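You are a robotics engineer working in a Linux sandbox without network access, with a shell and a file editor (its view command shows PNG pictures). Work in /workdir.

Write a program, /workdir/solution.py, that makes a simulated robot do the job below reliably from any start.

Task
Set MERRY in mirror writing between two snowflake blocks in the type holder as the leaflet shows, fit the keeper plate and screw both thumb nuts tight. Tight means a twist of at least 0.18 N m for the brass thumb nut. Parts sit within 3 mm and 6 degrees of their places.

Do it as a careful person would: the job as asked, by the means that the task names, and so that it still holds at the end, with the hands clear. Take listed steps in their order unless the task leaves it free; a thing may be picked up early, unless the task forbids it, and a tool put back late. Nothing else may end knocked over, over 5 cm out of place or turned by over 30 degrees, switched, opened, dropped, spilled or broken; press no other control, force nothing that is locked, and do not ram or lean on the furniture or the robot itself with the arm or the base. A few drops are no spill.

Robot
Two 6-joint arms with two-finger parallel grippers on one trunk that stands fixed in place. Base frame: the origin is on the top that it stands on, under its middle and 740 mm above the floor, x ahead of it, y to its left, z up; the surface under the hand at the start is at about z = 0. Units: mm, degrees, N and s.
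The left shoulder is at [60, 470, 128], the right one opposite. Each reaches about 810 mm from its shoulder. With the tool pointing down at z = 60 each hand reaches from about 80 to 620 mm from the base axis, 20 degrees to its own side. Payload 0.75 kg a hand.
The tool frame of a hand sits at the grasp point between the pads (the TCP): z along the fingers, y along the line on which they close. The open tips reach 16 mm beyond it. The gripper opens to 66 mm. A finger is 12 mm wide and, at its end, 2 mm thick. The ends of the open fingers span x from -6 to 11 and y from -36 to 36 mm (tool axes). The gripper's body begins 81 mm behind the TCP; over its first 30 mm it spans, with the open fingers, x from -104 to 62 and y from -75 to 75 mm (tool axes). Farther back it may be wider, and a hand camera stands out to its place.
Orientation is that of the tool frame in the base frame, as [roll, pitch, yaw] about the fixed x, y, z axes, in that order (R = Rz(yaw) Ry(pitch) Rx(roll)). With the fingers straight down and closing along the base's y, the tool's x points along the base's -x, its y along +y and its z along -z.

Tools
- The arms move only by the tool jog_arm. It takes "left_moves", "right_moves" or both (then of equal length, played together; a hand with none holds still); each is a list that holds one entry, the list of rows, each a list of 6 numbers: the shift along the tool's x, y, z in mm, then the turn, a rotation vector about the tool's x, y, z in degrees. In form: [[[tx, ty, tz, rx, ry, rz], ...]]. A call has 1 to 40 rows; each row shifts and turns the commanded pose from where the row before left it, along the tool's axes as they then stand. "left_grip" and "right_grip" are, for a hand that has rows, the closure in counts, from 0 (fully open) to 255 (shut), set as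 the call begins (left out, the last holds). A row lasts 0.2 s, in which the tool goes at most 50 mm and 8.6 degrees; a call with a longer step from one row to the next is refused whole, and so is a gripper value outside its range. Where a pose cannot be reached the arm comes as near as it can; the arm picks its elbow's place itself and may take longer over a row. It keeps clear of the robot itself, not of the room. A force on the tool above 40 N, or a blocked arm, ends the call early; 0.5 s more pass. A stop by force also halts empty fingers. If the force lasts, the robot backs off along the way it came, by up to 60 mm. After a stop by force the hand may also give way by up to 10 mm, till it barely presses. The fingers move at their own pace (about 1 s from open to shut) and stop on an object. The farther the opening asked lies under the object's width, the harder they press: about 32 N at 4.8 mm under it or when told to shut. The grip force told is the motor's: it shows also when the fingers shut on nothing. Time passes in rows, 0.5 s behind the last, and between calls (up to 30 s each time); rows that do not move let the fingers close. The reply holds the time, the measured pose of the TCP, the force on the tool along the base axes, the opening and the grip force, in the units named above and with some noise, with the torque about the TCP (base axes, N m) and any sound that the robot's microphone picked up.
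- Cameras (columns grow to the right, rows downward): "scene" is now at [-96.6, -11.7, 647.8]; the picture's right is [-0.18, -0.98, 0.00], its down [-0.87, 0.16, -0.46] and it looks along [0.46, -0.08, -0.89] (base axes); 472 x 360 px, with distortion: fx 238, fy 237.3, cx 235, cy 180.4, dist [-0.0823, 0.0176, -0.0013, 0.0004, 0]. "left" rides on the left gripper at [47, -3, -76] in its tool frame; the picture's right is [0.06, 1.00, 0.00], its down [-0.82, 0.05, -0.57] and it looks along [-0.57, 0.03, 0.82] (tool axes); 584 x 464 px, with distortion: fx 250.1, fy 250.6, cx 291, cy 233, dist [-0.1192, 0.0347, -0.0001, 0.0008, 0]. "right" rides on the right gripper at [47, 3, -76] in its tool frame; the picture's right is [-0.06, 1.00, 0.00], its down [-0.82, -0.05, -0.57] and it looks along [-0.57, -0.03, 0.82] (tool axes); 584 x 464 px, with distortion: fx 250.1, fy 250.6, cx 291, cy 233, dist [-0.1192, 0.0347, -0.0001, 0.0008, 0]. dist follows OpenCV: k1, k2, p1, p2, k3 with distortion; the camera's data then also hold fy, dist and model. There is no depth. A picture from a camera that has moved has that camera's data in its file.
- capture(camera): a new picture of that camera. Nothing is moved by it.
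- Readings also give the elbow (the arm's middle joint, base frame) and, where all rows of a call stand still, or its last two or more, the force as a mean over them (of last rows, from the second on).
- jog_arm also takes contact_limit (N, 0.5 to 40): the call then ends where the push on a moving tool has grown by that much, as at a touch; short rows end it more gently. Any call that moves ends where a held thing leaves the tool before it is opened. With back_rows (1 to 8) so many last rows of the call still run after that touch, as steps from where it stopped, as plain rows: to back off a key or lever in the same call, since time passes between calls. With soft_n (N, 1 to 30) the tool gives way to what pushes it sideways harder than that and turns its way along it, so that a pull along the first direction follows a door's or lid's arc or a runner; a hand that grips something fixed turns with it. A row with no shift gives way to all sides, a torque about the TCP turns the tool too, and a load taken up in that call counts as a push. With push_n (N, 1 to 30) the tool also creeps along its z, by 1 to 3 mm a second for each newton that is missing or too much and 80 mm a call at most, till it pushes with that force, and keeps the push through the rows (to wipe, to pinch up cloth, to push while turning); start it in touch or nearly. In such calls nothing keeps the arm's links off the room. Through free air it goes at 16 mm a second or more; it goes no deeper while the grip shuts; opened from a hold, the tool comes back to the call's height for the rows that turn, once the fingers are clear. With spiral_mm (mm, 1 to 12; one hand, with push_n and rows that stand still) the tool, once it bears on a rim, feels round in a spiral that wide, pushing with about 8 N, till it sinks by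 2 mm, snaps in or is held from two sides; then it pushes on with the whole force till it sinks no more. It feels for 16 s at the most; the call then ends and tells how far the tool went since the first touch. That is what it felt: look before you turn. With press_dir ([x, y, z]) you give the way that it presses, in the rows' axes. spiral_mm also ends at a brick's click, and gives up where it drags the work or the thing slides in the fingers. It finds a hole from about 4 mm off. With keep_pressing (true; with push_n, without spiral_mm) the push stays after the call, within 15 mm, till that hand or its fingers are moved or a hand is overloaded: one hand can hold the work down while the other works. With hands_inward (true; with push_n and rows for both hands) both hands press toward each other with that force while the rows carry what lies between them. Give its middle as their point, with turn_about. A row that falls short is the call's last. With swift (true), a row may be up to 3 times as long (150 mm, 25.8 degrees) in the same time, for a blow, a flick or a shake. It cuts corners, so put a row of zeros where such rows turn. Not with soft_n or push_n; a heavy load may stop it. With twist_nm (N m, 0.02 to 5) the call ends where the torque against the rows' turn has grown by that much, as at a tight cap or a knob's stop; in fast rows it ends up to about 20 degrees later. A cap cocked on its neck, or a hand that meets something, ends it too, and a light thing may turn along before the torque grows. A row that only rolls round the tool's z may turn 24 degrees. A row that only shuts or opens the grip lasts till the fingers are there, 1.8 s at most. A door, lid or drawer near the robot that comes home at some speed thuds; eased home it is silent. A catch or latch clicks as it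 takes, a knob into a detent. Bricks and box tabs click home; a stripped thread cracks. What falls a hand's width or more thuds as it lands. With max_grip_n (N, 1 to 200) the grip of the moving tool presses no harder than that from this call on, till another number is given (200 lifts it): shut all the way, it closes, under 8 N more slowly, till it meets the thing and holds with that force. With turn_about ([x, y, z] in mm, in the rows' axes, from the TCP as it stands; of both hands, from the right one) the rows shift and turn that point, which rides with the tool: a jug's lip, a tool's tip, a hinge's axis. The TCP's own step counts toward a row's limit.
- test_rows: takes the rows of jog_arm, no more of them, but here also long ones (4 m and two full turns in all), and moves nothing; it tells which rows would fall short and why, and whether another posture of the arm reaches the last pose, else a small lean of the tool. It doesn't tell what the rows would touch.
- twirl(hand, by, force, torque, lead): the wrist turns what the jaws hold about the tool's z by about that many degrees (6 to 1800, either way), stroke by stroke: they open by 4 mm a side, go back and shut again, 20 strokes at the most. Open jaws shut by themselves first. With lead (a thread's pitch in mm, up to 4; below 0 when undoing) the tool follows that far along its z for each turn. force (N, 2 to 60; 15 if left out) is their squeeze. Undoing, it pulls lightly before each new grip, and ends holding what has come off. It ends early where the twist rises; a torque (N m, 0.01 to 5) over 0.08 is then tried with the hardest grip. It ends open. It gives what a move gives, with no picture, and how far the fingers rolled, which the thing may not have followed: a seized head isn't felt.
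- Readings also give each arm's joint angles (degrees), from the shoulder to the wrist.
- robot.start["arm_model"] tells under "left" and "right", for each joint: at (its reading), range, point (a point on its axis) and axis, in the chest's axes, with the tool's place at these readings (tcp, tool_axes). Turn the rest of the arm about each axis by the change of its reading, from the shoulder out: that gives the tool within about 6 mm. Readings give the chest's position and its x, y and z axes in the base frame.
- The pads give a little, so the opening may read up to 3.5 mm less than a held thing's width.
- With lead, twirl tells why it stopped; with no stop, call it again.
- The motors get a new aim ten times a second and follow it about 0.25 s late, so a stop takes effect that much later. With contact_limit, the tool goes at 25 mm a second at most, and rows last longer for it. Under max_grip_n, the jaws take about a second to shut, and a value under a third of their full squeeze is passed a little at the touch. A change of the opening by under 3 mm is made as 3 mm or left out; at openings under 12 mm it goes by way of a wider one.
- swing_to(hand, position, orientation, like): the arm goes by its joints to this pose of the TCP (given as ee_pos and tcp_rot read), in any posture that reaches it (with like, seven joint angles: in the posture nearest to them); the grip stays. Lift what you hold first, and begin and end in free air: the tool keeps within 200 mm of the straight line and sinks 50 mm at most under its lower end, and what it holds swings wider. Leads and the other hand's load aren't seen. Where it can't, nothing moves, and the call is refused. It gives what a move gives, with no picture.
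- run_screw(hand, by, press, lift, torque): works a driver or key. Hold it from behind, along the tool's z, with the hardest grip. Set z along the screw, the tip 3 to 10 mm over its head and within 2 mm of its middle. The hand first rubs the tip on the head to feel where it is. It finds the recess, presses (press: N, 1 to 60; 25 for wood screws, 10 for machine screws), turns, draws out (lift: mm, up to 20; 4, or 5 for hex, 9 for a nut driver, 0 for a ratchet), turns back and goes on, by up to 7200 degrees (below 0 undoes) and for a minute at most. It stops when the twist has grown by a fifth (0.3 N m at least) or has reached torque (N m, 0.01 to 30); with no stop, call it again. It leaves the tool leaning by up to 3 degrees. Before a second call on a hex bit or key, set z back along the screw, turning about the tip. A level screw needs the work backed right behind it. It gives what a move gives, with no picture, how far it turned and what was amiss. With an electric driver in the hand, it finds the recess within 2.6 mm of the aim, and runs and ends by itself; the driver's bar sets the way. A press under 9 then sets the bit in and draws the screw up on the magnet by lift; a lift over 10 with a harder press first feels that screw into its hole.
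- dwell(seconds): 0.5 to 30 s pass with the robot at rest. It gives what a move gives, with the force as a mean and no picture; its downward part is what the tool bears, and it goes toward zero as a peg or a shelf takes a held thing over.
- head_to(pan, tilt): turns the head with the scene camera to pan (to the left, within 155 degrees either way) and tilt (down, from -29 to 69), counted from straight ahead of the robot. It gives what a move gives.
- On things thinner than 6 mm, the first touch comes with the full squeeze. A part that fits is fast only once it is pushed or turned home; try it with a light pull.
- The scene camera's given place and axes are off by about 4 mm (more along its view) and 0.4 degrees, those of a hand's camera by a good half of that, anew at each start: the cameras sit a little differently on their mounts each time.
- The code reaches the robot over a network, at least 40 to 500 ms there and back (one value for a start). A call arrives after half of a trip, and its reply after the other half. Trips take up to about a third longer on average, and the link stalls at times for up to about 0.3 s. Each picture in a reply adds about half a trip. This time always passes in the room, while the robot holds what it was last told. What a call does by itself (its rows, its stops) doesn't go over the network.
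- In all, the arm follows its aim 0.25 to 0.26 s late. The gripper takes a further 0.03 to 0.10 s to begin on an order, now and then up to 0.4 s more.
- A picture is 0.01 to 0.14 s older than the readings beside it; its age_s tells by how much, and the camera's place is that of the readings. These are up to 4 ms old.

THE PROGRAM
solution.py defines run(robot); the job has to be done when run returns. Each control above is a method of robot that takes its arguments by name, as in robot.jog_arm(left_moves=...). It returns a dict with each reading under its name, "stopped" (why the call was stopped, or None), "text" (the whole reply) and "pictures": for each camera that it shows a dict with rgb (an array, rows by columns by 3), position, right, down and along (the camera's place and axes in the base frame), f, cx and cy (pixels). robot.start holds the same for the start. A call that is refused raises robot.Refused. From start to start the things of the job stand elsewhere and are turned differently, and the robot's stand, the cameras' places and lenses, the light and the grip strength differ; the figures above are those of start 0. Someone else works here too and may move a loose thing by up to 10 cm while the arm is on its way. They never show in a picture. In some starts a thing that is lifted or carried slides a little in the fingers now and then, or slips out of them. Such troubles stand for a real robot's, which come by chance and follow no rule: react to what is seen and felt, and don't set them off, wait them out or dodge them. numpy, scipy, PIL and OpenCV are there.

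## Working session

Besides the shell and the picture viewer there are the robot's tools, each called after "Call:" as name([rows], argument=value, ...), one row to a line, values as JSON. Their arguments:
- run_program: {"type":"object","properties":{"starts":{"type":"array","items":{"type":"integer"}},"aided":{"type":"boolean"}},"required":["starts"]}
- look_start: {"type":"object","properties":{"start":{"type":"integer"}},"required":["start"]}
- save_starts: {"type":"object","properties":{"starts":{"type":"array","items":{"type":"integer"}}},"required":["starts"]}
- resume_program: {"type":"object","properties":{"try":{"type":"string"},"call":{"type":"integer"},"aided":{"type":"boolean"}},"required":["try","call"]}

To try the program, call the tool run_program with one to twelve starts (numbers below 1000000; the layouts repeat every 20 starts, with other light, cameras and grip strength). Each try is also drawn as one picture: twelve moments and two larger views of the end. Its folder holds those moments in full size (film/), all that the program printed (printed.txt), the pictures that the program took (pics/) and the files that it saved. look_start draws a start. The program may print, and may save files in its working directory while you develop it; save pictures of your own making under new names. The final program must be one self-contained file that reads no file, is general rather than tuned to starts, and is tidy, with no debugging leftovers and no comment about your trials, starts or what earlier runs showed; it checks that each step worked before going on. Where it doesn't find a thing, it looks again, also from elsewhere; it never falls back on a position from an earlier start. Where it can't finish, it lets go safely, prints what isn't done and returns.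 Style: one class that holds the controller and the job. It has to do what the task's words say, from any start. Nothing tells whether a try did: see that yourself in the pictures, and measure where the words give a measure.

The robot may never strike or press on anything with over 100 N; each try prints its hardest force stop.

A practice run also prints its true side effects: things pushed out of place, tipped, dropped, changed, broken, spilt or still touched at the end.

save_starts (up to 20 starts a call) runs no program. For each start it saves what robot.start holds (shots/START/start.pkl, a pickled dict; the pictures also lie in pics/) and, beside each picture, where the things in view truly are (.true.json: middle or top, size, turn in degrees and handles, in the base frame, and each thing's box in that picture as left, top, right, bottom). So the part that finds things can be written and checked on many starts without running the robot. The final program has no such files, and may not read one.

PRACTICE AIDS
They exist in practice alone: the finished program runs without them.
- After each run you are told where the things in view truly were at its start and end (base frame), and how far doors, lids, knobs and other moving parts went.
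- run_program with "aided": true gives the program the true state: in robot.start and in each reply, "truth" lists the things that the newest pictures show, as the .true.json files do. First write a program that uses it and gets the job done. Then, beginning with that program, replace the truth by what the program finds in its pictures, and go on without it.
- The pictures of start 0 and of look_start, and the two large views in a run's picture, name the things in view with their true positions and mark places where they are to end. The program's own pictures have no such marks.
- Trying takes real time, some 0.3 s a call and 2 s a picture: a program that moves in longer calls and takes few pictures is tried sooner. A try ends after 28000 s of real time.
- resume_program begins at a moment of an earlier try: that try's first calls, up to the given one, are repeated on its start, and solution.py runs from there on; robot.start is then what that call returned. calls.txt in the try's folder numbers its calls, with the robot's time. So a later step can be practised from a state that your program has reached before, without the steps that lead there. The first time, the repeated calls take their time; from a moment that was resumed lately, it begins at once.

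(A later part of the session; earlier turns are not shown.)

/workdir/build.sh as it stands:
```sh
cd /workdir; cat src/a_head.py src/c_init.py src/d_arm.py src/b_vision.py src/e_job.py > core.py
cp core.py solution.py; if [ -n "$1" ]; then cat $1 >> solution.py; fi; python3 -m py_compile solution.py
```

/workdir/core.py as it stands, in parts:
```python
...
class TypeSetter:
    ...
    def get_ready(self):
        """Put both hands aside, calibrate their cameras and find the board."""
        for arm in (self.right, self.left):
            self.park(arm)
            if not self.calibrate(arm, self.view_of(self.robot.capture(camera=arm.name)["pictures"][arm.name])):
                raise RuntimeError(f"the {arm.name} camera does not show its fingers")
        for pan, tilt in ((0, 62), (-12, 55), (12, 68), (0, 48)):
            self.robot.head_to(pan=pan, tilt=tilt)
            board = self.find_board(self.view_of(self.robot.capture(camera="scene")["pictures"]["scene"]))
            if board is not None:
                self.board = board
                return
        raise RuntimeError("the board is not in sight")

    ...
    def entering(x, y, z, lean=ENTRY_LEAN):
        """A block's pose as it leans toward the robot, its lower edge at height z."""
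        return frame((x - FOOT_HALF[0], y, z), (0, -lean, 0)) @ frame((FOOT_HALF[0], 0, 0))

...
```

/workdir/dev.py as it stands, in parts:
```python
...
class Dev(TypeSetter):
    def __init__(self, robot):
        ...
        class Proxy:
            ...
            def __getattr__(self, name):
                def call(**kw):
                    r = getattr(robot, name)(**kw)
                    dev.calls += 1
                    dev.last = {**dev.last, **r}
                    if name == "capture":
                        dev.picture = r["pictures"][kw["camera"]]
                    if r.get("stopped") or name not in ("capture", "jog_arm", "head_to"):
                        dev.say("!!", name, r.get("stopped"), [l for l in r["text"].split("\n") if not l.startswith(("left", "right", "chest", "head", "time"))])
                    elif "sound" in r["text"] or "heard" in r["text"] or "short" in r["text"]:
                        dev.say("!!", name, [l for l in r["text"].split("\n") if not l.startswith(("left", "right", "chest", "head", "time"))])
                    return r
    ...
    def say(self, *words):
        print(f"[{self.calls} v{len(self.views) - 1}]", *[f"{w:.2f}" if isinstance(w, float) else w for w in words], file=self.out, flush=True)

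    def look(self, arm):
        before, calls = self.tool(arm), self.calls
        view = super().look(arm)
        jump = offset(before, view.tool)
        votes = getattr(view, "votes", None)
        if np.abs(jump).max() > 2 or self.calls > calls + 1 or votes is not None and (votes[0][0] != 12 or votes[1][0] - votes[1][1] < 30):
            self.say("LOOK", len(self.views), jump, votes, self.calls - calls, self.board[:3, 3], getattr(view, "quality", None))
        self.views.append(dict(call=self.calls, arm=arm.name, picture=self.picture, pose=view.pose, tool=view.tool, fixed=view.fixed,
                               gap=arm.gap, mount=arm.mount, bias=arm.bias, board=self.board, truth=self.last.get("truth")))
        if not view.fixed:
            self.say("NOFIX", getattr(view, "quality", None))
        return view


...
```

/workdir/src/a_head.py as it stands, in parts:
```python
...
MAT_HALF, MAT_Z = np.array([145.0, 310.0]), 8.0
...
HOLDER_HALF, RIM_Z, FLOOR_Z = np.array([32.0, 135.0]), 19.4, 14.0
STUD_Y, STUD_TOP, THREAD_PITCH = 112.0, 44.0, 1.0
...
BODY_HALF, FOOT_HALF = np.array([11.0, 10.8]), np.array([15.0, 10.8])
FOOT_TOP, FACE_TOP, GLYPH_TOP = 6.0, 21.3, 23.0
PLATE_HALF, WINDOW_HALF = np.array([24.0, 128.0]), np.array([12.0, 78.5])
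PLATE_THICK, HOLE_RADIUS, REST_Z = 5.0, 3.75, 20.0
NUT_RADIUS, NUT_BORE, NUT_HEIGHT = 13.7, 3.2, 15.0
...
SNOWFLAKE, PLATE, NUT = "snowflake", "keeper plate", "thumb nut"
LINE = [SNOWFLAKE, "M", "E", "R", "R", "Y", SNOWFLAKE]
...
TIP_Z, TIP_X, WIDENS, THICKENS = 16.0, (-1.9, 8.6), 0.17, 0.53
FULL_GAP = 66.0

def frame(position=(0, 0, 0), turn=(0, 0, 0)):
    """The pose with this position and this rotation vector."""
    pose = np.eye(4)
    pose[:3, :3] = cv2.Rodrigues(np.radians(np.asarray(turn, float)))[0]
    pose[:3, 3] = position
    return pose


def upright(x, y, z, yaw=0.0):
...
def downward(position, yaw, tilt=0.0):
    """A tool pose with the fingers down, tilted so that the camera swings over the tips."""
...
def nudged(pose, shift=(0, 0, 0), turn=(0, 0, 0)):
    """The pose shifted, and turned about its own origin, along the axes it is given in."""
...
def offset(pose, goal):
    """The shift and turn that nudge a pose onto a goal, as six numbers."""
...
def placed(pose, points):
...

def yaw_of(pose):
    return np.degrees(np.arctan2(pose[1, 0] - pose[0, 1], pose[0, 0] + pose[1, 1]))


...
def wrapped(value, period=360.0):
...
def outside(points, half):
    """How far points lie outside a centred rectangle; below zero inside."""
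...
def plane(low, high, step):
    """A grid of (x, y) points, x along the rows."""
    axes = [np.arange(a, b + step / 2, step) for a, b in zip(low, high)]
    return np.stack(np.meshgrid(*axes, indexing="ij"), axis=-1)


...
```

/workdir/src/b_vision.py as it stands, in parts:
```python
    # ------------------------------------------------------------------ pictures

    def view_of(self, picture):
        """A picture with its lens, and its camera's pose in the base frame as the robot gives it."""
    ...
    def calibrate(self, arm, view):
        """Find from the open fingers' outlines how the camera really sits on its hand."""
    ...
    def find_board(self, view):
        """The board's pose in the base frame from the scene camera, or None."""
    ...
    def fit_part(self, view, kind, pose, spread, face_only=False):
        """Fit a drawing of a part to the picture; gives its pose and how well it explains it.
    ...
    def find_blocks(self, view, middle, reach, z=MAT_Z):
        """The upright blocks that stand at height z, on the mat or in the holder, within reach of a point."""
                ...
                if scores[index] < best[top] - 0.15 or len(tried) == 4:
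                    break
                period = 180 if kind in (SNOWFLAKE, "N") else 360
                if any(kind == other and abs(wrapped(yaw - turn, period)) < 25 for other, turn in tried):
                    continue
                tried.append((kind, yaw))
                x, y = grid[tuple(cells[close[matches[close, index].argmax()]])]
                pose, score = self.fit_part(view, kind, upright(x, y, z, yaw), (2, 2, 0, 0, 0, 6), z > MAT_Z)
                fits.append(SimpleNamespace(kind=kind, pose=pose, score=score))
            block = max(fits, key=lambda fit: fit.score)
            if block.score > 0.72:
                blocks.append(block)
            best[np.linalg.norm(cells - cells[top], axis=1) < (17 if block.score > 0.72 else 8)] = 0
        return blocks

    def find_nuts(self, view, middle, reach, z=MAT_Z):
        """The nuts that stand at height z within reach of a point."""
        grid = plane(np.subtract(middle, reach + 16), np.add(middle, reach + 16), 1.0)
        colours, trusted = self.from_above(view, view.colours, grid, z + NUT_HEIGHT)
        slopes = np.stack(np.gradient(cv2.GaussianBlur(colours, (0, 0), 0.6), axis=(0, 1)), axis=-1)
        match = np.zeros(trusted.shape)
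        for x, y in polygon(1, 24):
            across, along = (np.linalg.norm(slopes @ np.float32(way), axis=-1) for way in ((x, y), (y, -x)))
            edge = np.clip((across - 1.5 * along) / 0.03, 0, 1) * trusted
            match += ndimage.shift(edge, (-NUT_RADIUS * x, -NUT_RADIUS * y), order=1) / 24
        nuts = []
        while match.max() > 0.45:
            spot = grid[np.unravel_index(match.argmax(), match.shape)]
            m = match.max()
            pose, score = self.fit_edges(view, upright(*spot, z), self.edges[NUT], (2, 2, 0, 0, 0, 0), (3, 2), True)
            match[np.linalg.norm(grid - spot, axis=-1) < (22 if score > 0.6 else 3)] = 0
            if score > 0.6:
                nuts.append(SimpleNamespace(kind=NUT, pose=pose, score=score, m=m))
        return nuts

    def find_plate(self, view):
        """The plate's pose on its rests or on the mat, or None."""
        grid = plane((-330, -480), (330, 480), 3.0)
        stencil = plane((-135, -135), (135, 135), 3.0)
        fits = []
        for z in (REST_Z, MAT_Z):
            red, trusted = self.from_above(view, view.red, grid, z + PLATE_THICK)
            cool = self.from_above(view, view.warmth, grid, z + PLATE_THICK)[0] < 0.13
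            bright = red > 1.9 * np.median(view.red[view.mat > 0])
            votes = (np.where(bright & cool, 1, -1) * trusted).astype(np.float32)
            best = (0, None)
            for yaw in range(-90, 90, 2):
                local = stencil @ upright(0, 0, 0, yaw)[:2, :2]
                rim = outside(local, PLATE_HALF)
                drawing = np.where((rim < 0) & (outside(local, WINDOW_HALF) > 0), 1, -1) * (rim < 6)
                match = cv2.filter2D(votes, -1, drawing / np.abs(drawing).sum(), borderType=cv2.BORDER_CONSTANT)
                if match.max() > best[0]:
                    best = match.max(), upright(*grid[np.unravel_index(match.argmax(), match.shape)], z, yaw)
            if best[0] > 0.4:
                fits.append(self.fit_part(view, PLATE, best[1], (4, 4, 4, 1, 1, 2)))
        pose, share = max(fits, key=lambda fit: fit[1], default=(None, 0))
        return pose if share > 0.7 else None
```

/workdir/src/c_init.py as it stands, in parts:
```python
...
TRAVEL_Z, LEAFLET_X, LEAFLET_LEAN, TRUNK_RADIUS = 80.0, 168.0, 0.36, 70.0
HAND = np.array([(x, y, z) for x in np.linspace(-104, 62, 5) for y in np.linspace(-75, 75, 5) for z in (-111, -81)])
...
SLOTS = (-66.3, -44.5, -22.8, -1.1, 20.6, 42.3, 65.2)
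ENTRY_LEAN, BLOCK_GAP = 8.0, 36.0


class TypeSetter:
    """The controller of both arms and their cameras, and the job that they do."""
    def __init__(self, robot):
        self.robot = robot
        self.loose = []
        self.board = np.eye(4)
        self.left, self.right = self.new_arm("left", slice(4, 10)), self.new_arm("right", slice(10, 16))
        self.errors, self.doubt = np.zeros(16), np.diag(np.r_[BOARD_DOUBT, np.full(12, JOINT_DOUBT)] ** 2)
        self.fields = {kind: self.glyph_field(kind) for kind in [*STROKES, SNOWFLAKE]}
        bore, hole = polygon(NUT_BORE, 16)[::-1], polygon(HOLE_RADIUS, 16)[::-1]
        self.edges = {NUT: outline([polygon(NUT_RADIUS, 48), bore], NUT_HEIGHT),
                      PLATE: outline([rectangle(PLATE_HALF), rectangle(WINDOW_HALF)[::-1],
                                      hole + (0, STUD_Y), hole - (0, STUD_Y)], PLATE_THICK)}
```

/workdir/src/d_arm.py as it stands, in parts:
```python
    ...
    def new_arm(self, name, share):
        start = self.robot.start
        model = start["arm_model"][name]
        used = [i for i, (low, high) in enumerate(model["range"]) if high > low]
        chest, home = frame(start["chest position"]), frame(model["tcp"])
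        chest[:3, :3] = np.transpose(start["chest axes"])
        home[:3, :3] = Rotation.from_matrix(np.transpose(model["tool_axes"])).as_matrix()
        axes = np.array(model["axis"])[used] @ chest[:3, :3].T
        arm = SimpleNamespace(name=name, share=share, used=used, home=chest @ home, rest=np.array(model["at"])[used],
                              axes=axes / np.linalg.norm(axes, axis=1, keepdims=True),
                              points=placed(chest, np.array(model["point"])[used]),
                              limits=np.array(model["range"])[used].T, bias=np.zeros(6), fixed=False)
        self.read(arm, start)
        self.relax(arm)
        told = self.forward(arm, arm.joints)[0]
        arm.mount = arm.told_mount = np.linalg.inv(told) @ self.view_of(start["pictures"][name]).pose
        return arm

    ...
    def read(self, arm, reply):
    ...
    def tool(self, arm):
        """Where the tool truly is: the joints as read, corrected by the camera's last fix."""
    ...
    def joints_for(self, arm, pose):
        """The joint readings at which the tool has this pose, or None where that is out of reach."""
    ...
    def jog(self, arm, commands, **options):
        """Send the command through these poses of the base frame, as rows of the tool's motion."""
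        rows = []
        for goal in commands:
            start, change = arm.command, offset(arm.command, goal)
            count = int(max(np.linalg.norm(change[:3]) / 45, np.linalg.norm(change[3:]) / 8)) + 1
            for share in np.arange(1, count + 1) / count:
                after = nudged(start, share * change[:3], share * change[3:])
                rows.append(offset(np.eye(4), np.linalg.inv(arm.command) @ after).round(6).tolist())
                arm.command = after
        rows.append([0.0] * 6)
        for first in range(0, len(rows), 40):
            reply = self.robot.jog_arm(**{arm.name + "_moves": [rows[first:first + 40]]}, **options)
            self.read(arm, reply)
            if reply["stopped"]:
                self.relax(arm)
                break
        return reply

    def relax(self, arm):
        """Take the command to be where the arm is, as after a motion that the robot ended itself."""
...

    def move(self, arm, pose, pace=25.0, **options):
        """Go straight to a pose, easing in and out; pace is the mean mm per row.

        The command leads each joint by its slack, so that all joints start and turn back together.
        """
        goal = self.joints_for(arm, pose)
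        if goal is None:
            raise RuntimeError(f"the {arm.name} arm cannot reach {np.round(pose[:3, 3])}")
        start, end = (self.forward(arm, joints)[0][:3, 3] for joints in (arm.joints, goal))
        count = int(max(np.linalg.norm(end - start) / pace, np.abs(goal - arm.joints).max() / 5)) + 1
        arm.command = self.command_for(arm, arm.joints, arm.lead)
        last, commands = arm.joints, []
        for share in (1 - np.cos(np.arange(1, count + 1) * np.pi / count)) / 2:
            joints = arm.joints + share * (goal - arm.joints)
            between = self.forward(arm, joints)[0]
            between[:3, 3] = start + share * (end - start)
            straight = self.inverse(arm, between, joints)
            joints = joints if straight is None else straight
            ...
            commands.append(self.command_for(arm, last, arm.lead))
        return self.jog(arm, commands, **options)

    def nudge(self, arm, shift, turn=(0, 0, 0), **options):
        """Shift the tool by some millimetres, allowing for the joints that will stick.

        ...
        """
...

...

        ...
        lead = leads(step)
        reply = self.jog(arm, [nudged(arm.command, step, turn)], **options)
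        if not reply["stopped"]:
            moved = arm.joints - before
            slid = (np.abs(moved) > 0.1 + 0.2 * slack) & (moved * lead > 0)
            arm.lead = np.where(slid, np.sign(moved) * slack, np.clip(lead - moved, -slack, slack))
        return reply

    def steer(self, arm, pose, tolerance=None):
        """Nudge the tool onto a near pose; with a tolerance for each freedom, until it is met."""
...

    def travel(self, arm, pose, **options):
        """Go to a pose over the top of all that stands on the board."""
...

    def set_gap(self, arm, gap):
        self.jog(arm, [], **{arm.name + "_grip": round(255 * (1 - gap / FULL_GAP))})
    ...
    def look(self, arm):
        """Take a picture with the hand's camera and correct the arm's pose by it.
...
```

View /workdir/tmp/a.png

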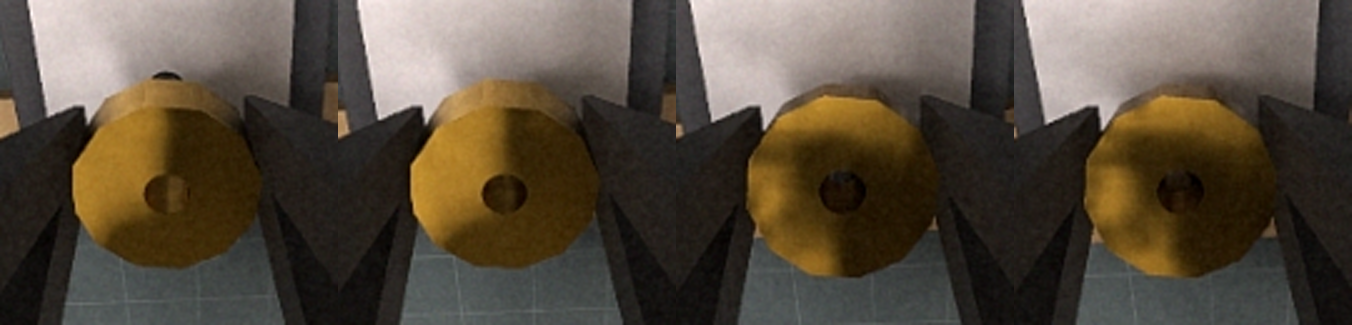

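```bash
cd /workdir && cp -r src tmp/src_bak1 && python3 - <<'EOF'
p='src/b_vision.py'; s=open(p).read()
s=s.replace("            m = match.max()\n","").replace(", score=score, m=m)",", score=score)")
s=s.replace('''    def find_plate(self, view):
        """The plate's pose on its rests or on the mat, or None."""
        grid = plane((-330, -480), (330, 480), 3.0)
''','''    def find_plates(self, view, middle, reach):
        """The plate, if it lies on its rests or on the mat within reach of a point."""
        grid = plane(np.subtract(middle, reach + 135), np.add(middle, reach + 135), 3.0)
''')
s=s.replace('''        pose, share = max(fits, key=lambda fit: fit[1], default=(None, 0))
        return pose if share > 0.7 else None
''','''        pose, score = max(fits, key=lambda fit: fit[1], default=(None, 0))
        return [SimpleNamespace(kind=PLATE, pose=pose, score=score)] if score > 0.7 else []
''')
open(p,'w').write(s)
p='src/d_arm.py'; s=open(p).read()
s=s.replace("bias=np.zeros(6), fixed=False)","bias=np.zeros(6), fixed=False,\n                              side=np.sign(model[\"point\"][0][1]), parked=False, load=None)")
s=s.replace('''            if reply["stopped"]:
                self.relax(arm)
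                break
        return reply
''','''            if reply["stopped"]:
                self.relax(arm)
                raise RuntimeError(reply["stopped"])
''')
s=s.replace('''    def move(self, arm, pose, pace=25.0, **options):''','''    def move(self, arm, pose, pace=25.0):''').replace("        return self.jog(arm, commands, **options)\n","        self.jog(arm, commands)\n")
s=s.replace("turn=(0, 0, 0), **options):","turn=(0, 0, 0)):")
s=s.replace('''        reply = self.jog(arm, [nudged(arm.command, step, turn)], **options)
        if not reply["stopped"]:
            moved = arm.joints - before
            slid = (np.abs(moved) > 0.1 + 0.2 * slack) & (moved * lead > 0)
            arm.lead = np.where(slid, np.sign(moved) * slack, np.clip(lead - moved, -slack, slack))
        return reply
''','''        self.jog(arm, [nudged(arm.command, step, turn)])
        moved = arm.joints - before
        slid = (np.abs(moved) > 0.1 + 0.2 * slack) & (moved * lead > 0)
        arm.lead = np.where(slid, np.sign(moved) * slack, np.clip(lead - moved, -slack, slack))
''')
a=s.index("    def travel("); b=s.index("    def set_gap(")
s=s[:a]+'''    def travel(self, arm, pose):
        """Go to a pose over the top of all that stands on the board, with the other arm out of the way."""
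        for other in self.arms:
            if other is not arm and arm.parked and not other.parked:
                self.park(other)
        arm.parked = False
        for point in (self.tool(arm), pose):
            if point[2, 3] < TRAVEL_Z - 5:
                self.move(arm, nudged(point, (0, 0, TRAVEL_Z - point[2, 3])))
        self.move(arm, pose)

    def park(self, arm):
        self.travel(arm, np.linalg.inv(self.board) @ downward((300, arm.side * 450, 200), 0))
        arm.parked = True

    def roll(self, arm, angle, step=15.0, **options):
        """Turn the last joint alone; gives whether it was stopped, and the twist that it then exerts."""
        count = int(abs(angle) / step) + 1
        rows = [[0.0] * 5 + [angle / count]] * count + [[0.0] * 6] * 4
        reply = self.robot.jog_arm(**{arm.name + "_moves": [rows]}, **options)
        self.read(arm, reply)
        arm.command = arm.command @ frame(turn=(0, 0, angle))
        if reply["stopped"]:
            self.relax(arm)
        return bool(reply["stopped"]), reply[arm.name + "_wrist_torque"][2]

'''+s[b:]
open(p,'w').write(s)
p='src/c_init.py'; s=open(p).read()
s=s.replace("ENTRY_LEAN, BLOCK_GAP = 8.0, 36.0\n",'''ENTRY_LEAN = 8.0

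# How wide a part is between the fingers and how far they open for it; any other kind is a block.
WIDTHS, OPENINGS, BLOCK_WIDTH, BLOCK_OPENING = {PLATE: 48.0, NUT: 27.0}, {PLATE: 66.0, NUT: 42.0}, 22.0, 36.0

# Screwing: the tool's height, the last joint's angle where a stroke begins, the stroke, the last twist in N m.
SCREW_Z, STROKE_START, STROKE, TIGHT = 46.0, -160.0, 270.0, 0.32
''')
s=s.replace('''self.new_arm("right", slice(10, 16))
''','''self.new_arm("right", slice(10, 16))
        self.arms = self.left, self.right
''')
open(p,'w').write(s)
EOF
cat > src/e_job.py <<'EOF'

    # ------------------------------------------------------------------ getting ready

    def get_ready(self):
        """Put both hands aside, calibrate their cameras and find the board."""
        for arm in self.arms:
            self.park(arm)
            if not self.calibrate(arm, self.view_of(self.robot.capture(camera=arm.name)["pictures"][arm.name])):
                raise RuntimeError(f"the {arm.name} camera does not show its fingers")
        for pan, tilt in ((0, 62), (-12, 55), (12, 68), (0, 48)):
            self.robot.head_to(pan=pan, tilt=tilt)
            board = self.find_board(self.view_of(self.robot.capture(camera="scene")["pictures"]["scene"]))
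            if board is not None:
                self.board = board
                return
        raise RuntimeError("the board is not in sight")

    # ------------------------------------------------------------------ loose parts

    def note_parts(self, view, kind, middle, reach):
        """Bring the list of loose parts up to date with those like this kind that lie around a point."""
        find = {PLATE: self.find_plates, NUT: self.find_nuts}.get(kind, self.find_blocks)
        seen = [part for part in find(view, middle, reach)
                if kind == PLATE or outside(part.pose[:2, 3], HOLDER_HALF) > 8]
        self.loose = seen + [old for old in self.loose if all(apart(old.pose, new.pose) > 18 for new in seen)]
        return seen

    def search(self, kind):
        """A loose part of this kind; if none is known, the mat is looked over from one place after another."""
        first = {PLATE: (60, -60), NUT: (0, -215)}.get(kind, (0, 215))
        places = [first, *sorted(plane((-60, -250), (60, 250), (120, 100)).reshape(-1, 2),
                                 key=lambda place: np.linalg.norm(place - first))]
        while all(part.kind != kind for part in self.loose):
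            if not places:
                raise RuntimeError(f"the {kind} is not in sight")
            x, y = places.pop(0)
            arm = self.left if y > 0 else self.right
            self.travel(arm, downward((x, y + arm.side * 100, 170 if kind == PLATE else 140), arm.side * 90, 20))
            view = self.look(arm)
            if view.fixed:
                self.note_parts(view, kind, (x, y), 125)
        return min((part for part in self.loose if part.kind == kind), key=lambda part: apart(part.pose, np.eye(4)))

    def forget(self, part):
        self.loose = [other for other in self.loose if other is not part]

    def sight(self, arm, part, reach):
        """Look again at a part that the hand is about to take, and at what lies within reach of it."""
        view = self.look(arm)
        self.forget(part)
        if part.kind == PLATE or outside(part.pose[:2, 3], HOLDER_HALF) < 8:
            pose, score = self.fit_part(view, part.kind, part.pose, (4, 4, 3, 1, 1, 2), face_only=True)
            seen = [SimpleNamespace(kind=part.kind, pose=pose)] if score > 0.7 else []
        else:
            seen = self.note_parts(view, part.kind, part.pose[:2, 3], reach)
        for new in seen:
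            if new.kind == SNOWFLAKE and abs(yaw_of(np.linalg.inv(part.pose) @ new.pose)) > 90:
                new.pose = new.pose @ upright(0, 0, 0, 180)
            if (new.kind == part.kind and apart(part.pose, new.pose) < 8
                    and abs(yaw_of(np.linalg.inv(part.pose) @ new.pose)) < 10):
                return new
        raise RuntimeError(f"the {part.kind} is no longer where it was seen")

    @staticmethod
    def grip_at(yaw, tilt, height):
        """The tool in a part's frame, with the pads on its middle and the fingertips at this height."""
        grip = downward((0, 0, 0), yaw, tilt)
        lowest, pad = placed(grip, [(TIP_X[0], 0, TIP_Z), (np.mean(TIP_X), 0, TIP_Z - 6 - max(-height, 0) / 2)])
        return nudged(grip, (-pad[0], -pad[1], height - lowest[2]))

    def grips(self, arm, part):
        """The grips with which an arm can fit a part, and then all that will lift it; the best come first."""
        ahead = arm.side * 90
        if part.kind == NUT:
            fitting = [downward((0, 0, TIP_Z + 3), ahead + turn) for turn in (0, 45, -45, 90, -90, 135, -135, 180)]
            return fitting, fitting
        if part.kind == PLATE:
            height = max(-9.0, MAT_Z + 1 - part.pose[2, 3])
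            return [self.grip_at(ahead, tilt, height) for tilt in (15, 22, 0)], []
        return ([self.grip_at(ahead, tilt, FOOT_TOP + 2.5) for tilt in (20, 12)],
                [self.grip_at(ahead + turn, tilt, FOOT_TOP + 2.5) for tilt in (20, 10, 0) for turn in (0, 180, 90, -90)])

    def has_room(self, arm, part, tool):
        """Whether the arm reaches this pose and the way up from it, with the hand clear of all but the part."""
        gap = OPENINGS.get(part.kind, BLOCK_OPENING)
        hand = placed(tool, HAND)
        fingers = placed(tool, [(x, side * (gap / 2 + y), TIP_Z - 12) for x in (-4, 3, 11)
                                for side in (-1, 1) for y in (0, 8)])
        halves = {PLATE: PLATE_HALF, NUT: (NUT_RADIUS, NUT_RADIUS)}
        return ((hand[:, 0] < LEAFLET_X + LEAFLET_LEAN * hand[:, 2] - 6).all()
                and np.linalg.norm(placed(self.board, hand)[:, :2], axis=1).min() > TRUNK_RADIUS
                and all(outside(placed(np.linalg.inv(other.pose), fingers), halves.get(other.kind, BODY_HALF)).min() > 3
                        for other in self.loose if other is not part)
                and all(self.joints_for(arm, nudged(tool, (0, 0, up))) is not None for up in (0, 55)))

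    def plan_shift(self, arm, part):
        """An arm, its grip and a free spot on the mat to bring a part to, so that this arm can fit it from there."""
        spots = [upright(*spot, MAT_Z) for spot in plane((-110, -60), (110, 280), 10.0).reshape(-1, 2)
                 if outside(spot, HOLDER_HALF) > 40 and (spot[0] < 0 or spot[1] > HOLDER_HALF[1])]
        spots = sorted((spot for spot in spots if all(apart(other.pose, spot) > 44 for other in self.loose
                                                      if other is not part)), key=lambda spot: apart(spot, part.pose))
        fitting = self.grips(arm, part)[0][0]
        for hand in sorted(self.arms, key=lambda hand: hand is not arm):
            for grip in self.grips(hand, part)[1]:
                if self.has_room(hand, part, part.pose @ grip):
                    for spot in spots:
                        if self.has_room(hand, part, spot @ grip) and self.has_room(arm, part, spot @ fitting):
                            return hand, grip, spot
        self.forget(part)
        raise RuntimeError(f"there is no room to grip the {part.kind}")

    def take(self, arm, part, grip, back):
        """Grip a part and measure how it sits in the hand; back is where it may be put down."""
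        self.set_gap(arm, OPENINGS.get(part.kind, BLOCK_OPENING))
        self.travel(arm, nudged(part.pose @ grip, (0, 0, 50)))
        part = self.sight(arm, part, 70)
        if not self.has_room(arm, part, part.pose @ grip):
            raise RuntimeError(f"something is in the way beside the {part.kind}")
        self.move(arm, nudged(part.pose @ grip, (0, 0, 22)))
        part = self.sight(arm, part, 12)
        self.forget(part)
        self.move(arm, nudged(part.pose @ grip, (0, 0, 4)), 10)
        self.steer(arm, part.pose @ grip)
        self.set_gap(arm, 0)
        view = self.look(arm)
        on_holder = outside(part.pose[:2, 3], HOLDER_HALF) < 8
        pose, score = self.fit_part(view, part.kind, part.pose, (2, 2, 1 if part.kind in WIDTHS else 0, 0, 0, 3), on_holder)
        self.say("grip", part.kind, arm.gap, view.fixed, score, offset(view.tool, pose @ grip))
        if score < 0.6 or not self.grips_width(arm, part.kind):
            raise RuntimeError(f"the fingers have missed the {part.kind}")
        held = np.linalg.inv(view.tool) @ pose
        arm.load = SimpleNamespace(kind=part.kind, held=held, face=held, back=back)
        arm.load.face = self.face_in_hand(arm, view)

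    @staticmethod
    def grips_width(arm, kind):
        return -4.5 < arm.gap - WIDTHS.get(kind, BLOCK_WIDTH) < 2

    def face_in_hand(self, arm, view):
        """The pose, in the tool's frame, in which the held part's upper face is seen."""
        spread = {PLATE: (2, 2, 3, 2, 1, 1), NUT: (1, 1, 3, 1, 1, 0)}.get(arm.load.kind, (1, 2, 3, 0, 0, 1))
        best = 0.0, None
        for slide in (0, 3, 6, 9):
            pose, score = self.fit_part(view, arm.load.kind, nudged(view.tool @ arm.load.face, (0, 0, -slide)), spread, True)
            best = max(best, (score, pose), key=lambda fit: fit[0])
            if score > 0.8:
                break
        self.say("   face", arm.gap, view.fixed, best[0], slide, None if best[1] is None else offset(view.tool @ arm.load.face, best[1]))
        if best[0] < 0.55 or not self.grips_width(arm, arm.load.kind):
            raise RuntimeError(f"the {arm.load.kind} has slipped")
        return np.linalg.inv(view.tool) @ best[1]

    def check_hold(self, arm):
        """Look how the part now sits in the hand; gives its pose."""
        load = arm.load
        face = self.face_in_hand(arm, self.look(arm))
        load.held, load.face = face @ np.linalg.inv(load.face) @ load.held, face
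        return self.tool(arm) @ load.held

    @staticmethod
    def holding(arm, pose):
        """The tool's pose that puts the held part at this pose."""
        return pose @ np.linalg.inv(arm.load.held)

    def release(self, arm):
        self.set_gap(arm, OPENINGS.get(arm.load.kind, BLOCK_OPENING))
        arm.load = None

    def put_down(self, arm, check=True):
        """Stand the held part on the place that was kept for it."""
        load = arm.load
        self.travel(arm, self.holding(arm, nudged(load.back, (0, 0, 26))))
        if check:
            self.check_hold(arm)
        self.move(arm, self.holding(arm, nudged(load.back, (0, 0, 4))), 10)
        self.steer(arm, self.holding(arm, load.back))
        self.release(arm)
        self.loose.append(SimpleNamespace(kind=load.kind, pose=load.back))

    def shift(self, arm, part):
        """Move a part to a free spot on the mat from which this arm can fit it."""
        hand, grip, spot = self.plan_shift(arm, part)
        self.say("shift", part.kind, hand.name, offset(np.eye(4), part.pose), spot[:2, 3])
        self.take(hand, part, grip, spot)
        self.put_down(hand)

    def fetch(self, arm, kind, goal):
        """Get a part of this kind into the hand, with a grip that suits its goal."""
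        for _ in range(3):
            part = self.search(kind)
            if kind in (SNOWFLAKE, PLATE) and abs(yaw_of(part.pose)) > 90:
                part.pose = part.pose @ upright(0, 0, 0, 180)
            for grip in self.grips(arm, part)[0]:
                if self.has_room(arm, part, part.pose @ grip) and self.has_room(arm, part, goal @ grip):
                    return self.take(arm, part, grip, part.pose)
            self.shift(arm, part)
        raise RuntimeError(f"the {kind} cannot be gripped as it is needed")

    def free_hands(self):
        """Put down what a hand still holds, and lift the hands clear."""
        for arm in self.arms:
            if arm.load and self.grips_width(arm, arm.load.kind):
                self.put_down(arm, check=False)
            arm.load = None
            if arm.gap < BLOCK_OPENING - 3 or WIDTHS[PLATE] - 5 < arm.gap < FULL_GAP - 3:
                self.set_gap(arm, min(max(arm.gap + 14, BLOCK_OPENING), FULL_GAP))
            if self.tool(arm)[2, 3] < TRAVEL_Z - 5:
                self.move(arm, nudged(self.tool(arm), (0, 0, TRAVEL_Z - self.tool(arm)[2, 3])))

    # ------------------------------------------------------------------ the blocks

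    @staticmethod
    def entering(x, y, z, lean=ENTRY_LEAN):
        """A block's pose as it leans toward the robot, its lower edge at height z."""
        return frame((x - FOOT_HALF[0], y, z), (0, -lean, 0)) @ frame((FOOT_HALF[0], 0, 0))

    def insert_block(self, arm, slot):
        """Dip the held block's near edge into the holder, bring it to the wall, lay it flat and slide it home."""
        def at(*place):
            return self.holding(arm, self.entering(*place))

        entry, home = min(slot + 2.5, SLOTS[-1]), upright(0, slot, FLOOR_Z)
        self.travel(arm, at(3, slot + 5, 44))
        self.check_hold(arm)
        for _ in range(4):
            self.move(arm, at(3.5, slot + 3.5, 26), 10)
            self.check_hold(arm)
            self.steer(arm, at(3, entry, RIM_Z + 2.5), (1.2, 0.8, 1.5, 1.5, 1.5, 0.5))
            self.say("  over", offset(self.entering(3, entry, RIM_Z + 2.5), self.tool(arm) @ arm.load.held))
            self.steer(arm, at(2, entry, RIM_Z - 1.5))
            self.say("  dip ", offset(self.entering(0, entry, FLOOR_Z), self.tool(arm) @ arm.load.held))
            for _ in range(3):
                self.steer(arm, at(-0.8, entry - 0.3, RIM_Z - 3))
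                self.say("  wall", offset(self.entering(0, entry, FLOOR_Z), self.tool(arm) @ arm.load.held))
                if offset(at(0, entry, FLOOR_Z), self.tool(arm))[0] < 0.5:
                    break
            error = offset(self.tool(arm), at(-0.3, entry - 0.6, FLOOR_Z + 1, 1.5))
            self.nudge(arm, error[:3], error[3:])
            miss = offset(home, self.check_hold(arm))
            self.say("  seen", miss)
            if abs(miss[0]) < 1.2 and miss[2] < 3.8:
                self.steer(arm, at(0, slot, FLOOR_Z + 1, 1.5), (2, 0.6, 2.5, 9, 9, 9))
                self.say("  slid", offset(home, self.tool(arm) @ arm.load.held))
                return self.release(arm)
        raise RuntimeError(f"the {arm.load.kind} does not go into the holder")

    def read_line(self, expected):
        """How many blocks stand rightly in the holder, counted from its start, and what else stands on it."""
        best = -1, []
        for x, y, z in ((0, 5, 100), (-25, 0, 115), (25, 10, 115)):
            self.travel(self.left, downward((x, y, z), 90, 20))
            view = self.look(self.left)
            blocks = [block for block in self.find_blocks(view, (0, 0), np.array([40, 95]), FLOOR_Z)
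                      if outside(block.pose[:2, 3], HOLDER_HALF) < 8]
            self.say("line", view.fixed, [(b.kind[:2], round(b.score, 2), *offset(np.eye(4), b.pose)[[0, 1, 5]].round(1).tolist()) for b in sorted(blocks, key=lambda b: b.pose[1, 3])])
            count = 0
            for kind, slot in zip(LINE, SLOTS):
                right = [block for block in blocks if block.kind == kind
                         and abs(block.pose[0, 3]) < 1.6 and abs(block.pose[1, 3] - slot) < 2
                         and abs(wrapped(yaw_of(block.pose), 180 if kind == SNOWFLAKE else 360)) < 3]
                if not right:
                    break
                count, blocks = count + 1, [block for block in blocks if block is not right[0]]
            if view.fixed and (count, -len(blocks)) > (best[0], -len(best[1])):
                best = count, blocks
            if best[0] >= expected and not best[1]:
                break
        if best[0] < 0:
            raise RuntimeError("the holder cannot be made out")
        return best

    def set_line(self):
        """Set block after block; one that stands wrongly on the holder is taken off first."""
        for _ in range(3 * len(LINE)):
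            self.count, strays = self.read_line(self.count)
            if strays:
                self.shift(self.left, max(strays, key=lambda block: block.pose[1, 3]))
            elif self.count == len(LINE):
                return
            else:
                self.fetch(self.left, LINE[self.count], upright(0, SLOTS[self.count], FLOOR_Z))
                self.insert_block(self.left, SLOTS[self.count])
                self.count += 1
        raise RuntimeError("the blocks do not stay in their places")

    # ------------------------------------------------------------------ the plate and the nuts

    def slip_over_studs(self, arm, y, holes):
        """Bring the held part's holes over the studs and let it down a little way on them."""
        top = upright(0, y, STUD_TOP)
        self.travel(arm, self.holding(arm, nudged(top, (0, 0, 18))))
        self.check_hold(arm)
        for aim in ((0, 0), (0, 0), (1, 0), (-1, 0), (0, 1), (0, -1)):
            self.move(arm, self.holding(arm, nudged(top, (*aim, 5))), 10)
            lowering, pushes = False, 0
            for _ in range(12):
                pose = self.check_hold(arm)
                misses = placed(pose, holes) - placed(top, holes) - (*aim, 0)
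                self.say("  holes", misses.round(1).tolist(), lowering, pushes)
                height = misses[:, 2].max()
                if height < -4:
                    return
                lowering = lowering or np.linalg.norm(misses[:, :2], axis=1).max() < 0.8
                error = offset(pose, nudged(top, (*aim, 2)))
                if lowering:
                    pushes += -1.8 < height < 0.7
                    error[2:5] = -3.5 * (pushes < 3 or height < -1.8), 0, 0
                if pushes > 5:
                    break
                self.nudge(arm, error[:3], error[3:] * (np.abs(error[3:]) > ((1, 2, 0.25) if len(holes) > 1 else (2, 2, 99))))
        raise RuntimeError(f"the {arm.load.kind} does not go over the studs")

    def plate_seated(self):
        self.travel(self.right, downward((0, -10, 120), -90, 20))
        pose, score = self.fit_part(self.look(self.right), PLATE, upright(0, 0, REST_Z), (2, 2, 3, 2, 2, 1))
        miss = offset(upright(0, 0, REST_Z), pose)
        self.say("plate", score, miss)
        return score > 0.7 and (np.abs(miss) < (2, 2, 1.5, 1, 3, 1.5)).all()

    def fit_plate(self):
        arm = self.right
        self.fetch(arm, PLATE, upright(0, 0, REST_Z + 11))
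        self.slip_over_studs(arm, 0, [(0, -STUD_Y, 0), (0, STUD_Y, 0)])
        for _ in range(3):
            tips = placed(self.tool(arm), (TIP_X[0], 0, TIP_Z))[2]
            fall = min(tips - RIM_Z - 2, (self.tool(arm) @ arm.load.held)[2, 3] - REST_Z)
            if fall > 1.5:
                self.nudge(arm, (*-(self.tool(arm) @ arm.load.held)[:2, 3], -min(fall, 5)))
        self.say("  release", offset(np.eye(4), self.tool(arm) @ arm.load.held))
        self.release(arm)
        if not self.plate_seated():
            raise RuntimeError("the keeper plate does not lie on the holder")

    def nut_on_stud(self, arm, y):
        """The pose of the nut that the hand's camera shows on a stud, or None."""
        view = self.look(arm)
        pose, score = max((self.fit_part(view, NUT, upright(0, y, z), (1, 1, 3, 0, 0, 0)) for z in (25, 30, 35)),
                          key=lambda fit: fit[1])
        self.say("  nut", view.fixed, score, pose[:3, 3], "tool", view.tool[:3, 3])
        return pose if score > 0.55 and apart(pose, upright(0, y, 0)) < 2.5 else None

    def screw_nut(self, arm, y):
        """Run a nut down its stud stroke by stroke, then tighten it in small steps by the wrist's twist."""
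        idle = [0.0]
        self.move(arm, nudged(self.tool(arm), (0, y, SCREW_Z) - self.tool(arm)[:3, 3]), 10)
        for _ in range(16):
            self.roll(arm, STROKE_START - arm.joints[5], 23)
            nut = self.nut_on_stud(arm, y)
            if nut is None:
                raise RuntimeError("the thumb nut is not on its stud")
            self.steer(arm, nudged(self.tool(arm), (*nut[:2, 3], SCREW_Z) - self.tool(arm)[:3, 3]), (1, 1, 2, 9, 9, 9))
            self.set_gap(arm, 0)
            if nut[2, 3] > REST_Z + PLATE_THICK + 3.5:
                self.nudge(arm, (0, 0, -1.5))
            stopped, twist = self.roll(arm, STROKE, twist_nm=0.1)
            self.say("  stroke", stopped, twist, arm.gap, arm.joints[5])
            if not stopped:
                idle.append(twist)
            goal = TIGHT + np.clip(np.median(idle), 0, 0.15)
            while stopped and twist < goal and arm.joints[5] < STROKE_START + STROKE + 55:
                twist = self.roll(arm, 3)[1]
                self.say("    twist", twist, goal, arm.joints[5])
            self.set_gap(arm, OPENINGS[NUT])
            if stopped and twist >= goal:
                nut = self.nut_on_stud(arm, y)
                if nut is not None and nut[2, 3] < REST_Z + PLATE_THICK + 2:
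                    return
        raise RuntimeError("the thumb nut does not come tight on the plate")

    def fit_nut(self, y):
        goal = upright(0, y, REST_Z + PLATE_THICK)
        arm = self.right if self.joints_for(self.right, downward((0, y + 25, TRAVEL_Z), -90)) is not None else self.left
        self.fetch(arm, NUT, goal)
        self.slip_over_studs(arm, y, [(0, 0, 0)])
        self.release(arm)
        self.screw_nut(arm, y)

    # ------------------------------------------------------------------ the job

    def say(self, *words):
        pass

    def persist(self, step):
        """Carry out a step, and begin it anew where something goes wrong; True if it is done."""
        for _ in range(8):
            try:
                self.free_hands()
                step()
                return True
            except (RuntimeError, self.robot.Refused) as trouble:
                print(f"Trouble: {trouble}")
                self.say("TROUBLE", trouble)
        return False

    def run(self):
        steps = {"finding the board": self.get_ready, "setting the blocks": self.set_line,
                 "fitting the keeper plate": self.fit_plate,
                 "tightening the right thumb nut": lambda: self.fit_nut(-STUD_Y),
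                 "tightening the left thumb nut": lambda: self.fit_nut(STUD_Y)}
        left = list(steps)
        while left and self.persist(steps[left[0]]):
            left.pop(0)
        self.persist(lambda: [self.park(arm) for arm in self.arms if not arm.parked])
        print("Not done: " + ", ".join(left) if left else "Done.")
        self.say("END", left)


def run(robot):
    TypeSetter(robot).run()
EOF
python3 - <<'EOF'
p='/workdir/src/a_head.py'; s=open(p).read()
s=s.replace('''def yaw_of(pose):''','''def apart(one, other):
    """The level distance between two poses."""
    return np.linalg.norm(one[:2, 3] - other[:2, 3])


def yaw_of(pose):''')
s=s.replace('''    axes = [np.arange(a, b + step / 2, step) for a, b in zip(low, high)]''','''    axes = [np.arange(a, b + c / 2, c) for a, b, c in zip(low, high, np.broadcast_to(step, 2))]''')
open(p,'w').write(s)
p='/workdir/src/c_init.py'; s=open(p).read()
s=s.replace("        self.loose = []\n","        self.loose, self.count = [], 0\n")
open(p,'w').write(s)
p='/workdir/dev.py'; s=open(p).read()
s=s.replace("if np.abs(jump).max() > 2 or self.calls > calls + 1 or votes is not None and (votes[0][0] != 12 or votes[1][0] - votes[1][1] < 30):","if np.abs(jump).max() > 4 or self.calls > calls + 1 or votes is not None and (votes[0][0] != 12 or votes[1][0] - votes[1][1] < 60):")
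s=s.replace('''*[f"{w:.2f}" if isinstance(w, float) else w for w in words]''','''*[f"{w:.2f}" if isinstance(w, float) else str(w).replace("np.float64", "") for w in words]''')
s=s.replace('''                    if r.get("stopped") or name not in ("capture", "jog_arm", "head_to"):
                        dev.say("!!", name, r.get("stopped"), [l for l in r["text"].split("\\n") if not l.startswith(("left", "right", "chest", "head", "time"))])
''','''                    if r.get("stopped") and "torque grew" not in r["stopped"]:
                        dev.say("!!", name, [l for l in r["text"].split("\\n") if not l.startswith(("left", "right", "chest", "head", "time"))])
''')
open(p,'w').write(s)
EOF
sh build.sh dev.py; grep -n '"!!"' dev.py | cut -c1-120
```

```text
27:                        dev.say("!!", name, [l for l in r["text"].split("\n") if not l.startswith(("left", "right", "
29:                        dev.say("!!", name, [l for l in r["text"].split("\n") if not l.startswith(("left", "right", "
```

Call:
run_program(starts=[10,1], aided=true)

```text
start 10: the program ran to its end; ended at 1033 s after 587 calls; force stops 1, the hardest at 44 N; side effects: none; picture: runs/017_start10/film.png
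truly, at the start (base frame, mm): snowflake type block middle [288.0, 148.0, 20.0], turned -90.0 degrees; letter m type block middle [164.0, 200.0, 20.0], turned -90.0 degrees; letter e type block middle [342.0, 212.0, 20.0], turned 127.0 degrees; letter r type block middle [164.0, 96.0, 20.0], turned -90.0 degrees; letter r type block middle [350.0, 148.0, 20.0], turned -90.0 degrees; letter y type block middle [226.0, 200.0, 20.0], turned -90.0 degrees; snowflake type block middle [164.0, 148.0, 20.0], turned -90.0 degrees; keeper plate middle [355.0, -100.0, 23.0], turned -90.0 degrees; brass thumb nut middle [280.0, -275.0, 16.0], turned -90.0 degrees; brass thumb nut middle [210.0, -275.0, 16.0], turned -90.0 degrees; leaflet middle [526.0, -99.0, 133.0], turned -86.0 degrees; iron type holder middle [250.0, -60.0, 26.0], turned -90.0 degrees; type project board middle [250.0, -60.0, 10.0], turned -90.0 degrees; letter n type block middle [288.0, 200.0, 20.0], turned -90.0 degrees; letter l type block middle [226.0, 148.0, 20.0], turned -90.0 degrees
truly, at the end (base frame, mm): snowflake type block middle [250.0, -126.0, 25.0], turned -90.0 degrees; letter m type block middle [250.0, -104.0, 26.0], turned -90.0 degrees; letter e type block middle [250.0, -83.0, 26.0], turned -90.0 degrees; letter r type block middle [250.0, -39.0, 26.0], turned -90.0 degrees; letter r type block middle [250.0, -61.0, 26.0], turned -90.0 degrees; letter y type block middle [250.0, -17.0, 26.0], turned -90.0 degrees; snowflake type block middle [250.0, 5.0, 26.0], turned -90.0 degrees; keeper plate middle [251.0, -60.0, 22.0], turned -90.0 degrees; brass thumb nut middle [249.0, -172.0, 32.0], turned -172.0 degrees; brass thumb nut middle [272.0, 90.0, 21.0], turned 65.0 degrees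; letter n type block middle [288.0, 200.0, 20.0], turned -90.0 degrees; tin middle [125.0, -655.0, 12.0], turned -90.0 degrees; letter l type block middle [226.0, 148.0, 20.0], turned -90.0 degrees; snowman middle [30.0, -650.0, 31.0], turned -90.0 degrees; leaflet middle [526.0, -99.0, 133.0], turned -86.0 degrees; iron type holder middle [250.0, -60.0, 26.0], turned -90.0 degrees
Trouble: the thumb nut is not on its stud
Trouble: the fingers have missed the thumb nut
Trouble: the thumb nut is no longer where it was seen
Trouble: the thumb nut is no longer where it was seen
Trouble: the thumb nut is no longer where it was seen
Trouble: the fingers have missed the thumb nut
Trouble: the fingers have missed the thumb nut
Trouble: the thumb nut is no longer where it was seen
Not done: tightening the left thumb nut

start 1: the program ran to its end; ended at 591 s after 414 calls; force stops 0; side effects: none; picture: runs/017_start1/film.png
truly, at the start (base frame, mm): snowflake type block middle [388.0, 198.0, 20.0], turned -90.0 degrees; letter m type block middle [264.0, 250.0, 20.0], turned -90.0 degrees; letter e type block middle [435.0, 257.0, 20.0], turned -13.0 degrees; letter r type block middle [264.0, 146.0, 20.0], turned -90.0 degrees; letter r type block middle [450.0, 198.0, 20.0], turned -90.0 degrees; letter y type block middle [326.0, 250.0, 20.0], turned -90.0 degrees; snowflake type block middle [264.0, 198.0, 20.0], turned -90.0 degrees; keeper plate middle [455.0, -50.0, 23.0], turned -90.0 degrees; brass thumb nut middle [380.0, -225.0, 16.0], turned -90.0 degrees; brass thumb nut middle [310.0, -225.0, 16.0], turned -90.0 degrees; letter n type block middle [388.0, 250.0, 20.0], turned -90.0 degrees; letter l type block middle [326.0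, 198.0, 20.0], turned -90.0 degrees; tin middle [225.0, -605.0, 12.0], turned -90.0 degrees; iron type holder middle [350.0, -10.0, 26.0], turned -90.0 degrees; type project board middle [350.0, -10.0, 10.0], turned -90.0 degrees; leaflet middle [622.0, -75.0, 133.0], turned -88.0 degrees
truly, at the end (base frame, mm): snowflake type block middle [349.0, -77.0, 25.0], turned -90.0 degrees; letter m type block middle [349.0, -56.0, 26.0], turned -90.0 degrees; letter e type block middle [349.0, -34.0, 26.0], turned -90.0 degrees; letter r type block middle [349.0, 10.0, 26.0], turned -90.0 degrees; letter r type block middle [349.0, -12.0, 26.0], turned -90.0 degrees; letter y type block middle [349.0, 31.0, 26.0], turned -90.0 degrees; snowflake type block middle [349.0, 54.0, 26.0], turned -90.0 degrees; keeper plate middle [349.0, -11.0, 22.0], turned -90.0 degrees; brass thumb nut middle [349.0, -123.0, 32.0], turned -173.0 degrees; brass thumb nut middle [349.0, 101.0, 37.0], turned 20.0 degrees; letter l type block middle [326.0, 197.0, 20.0], turned -90.0 degrees; letter n type block middle [388.0, 249.0, 20.0], turned -90.0 degrees; iron type holder middle [349.0, -11.0, 26.0], turned -90.0 degrees; type project board middle [350.0, -11.0, 10.0], turned -90.0 degrees; tin middle [225.0, -605.0, 12.0], turned -90.0 degrees; snowman middle [130.0, -600.0, 31.0], turned -90.0 degrees
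Trouble: the thumb nut is not on its stud
Trouble: the left arm cannot reach [ 64. 159.  80.]
Trouble: the left arm cannot reach [ 64. 159.  80.]
Trouble: the left arm cannot reach [ 64. 159.  80.]
Trouble: the left arm cannot reach [ 64. 159.  80.]
Trouble: the left arm cannot reach [ 64. 159.  80.]
Trouble: the left arm cannot reach [ 64. 159.  80.]
Trouble: the left arm cannot reach [ 64. 159.  80.]
Trouble: the left arm cannot reach [ 64. 159.  80.]
Trouble: the left arm cannot reach [ 64. 159.  80.]
Trouble: the left arm cannot reach [ 64. 159.  80.]
Trouble: the left arm cannot reach [ 64. 159.  80.]
Trouble: the left arm cannot reach [ 64. 159.  80.]
Trouble: the left arm cannot reach [ 64. 159.  80.]
Trouble: the left arm cannot reach [ 64. 159.  80.]
Trouble: the left arm cannot reach [ 64. 159.  80.]
Not done: tightening the left thumb nut
```

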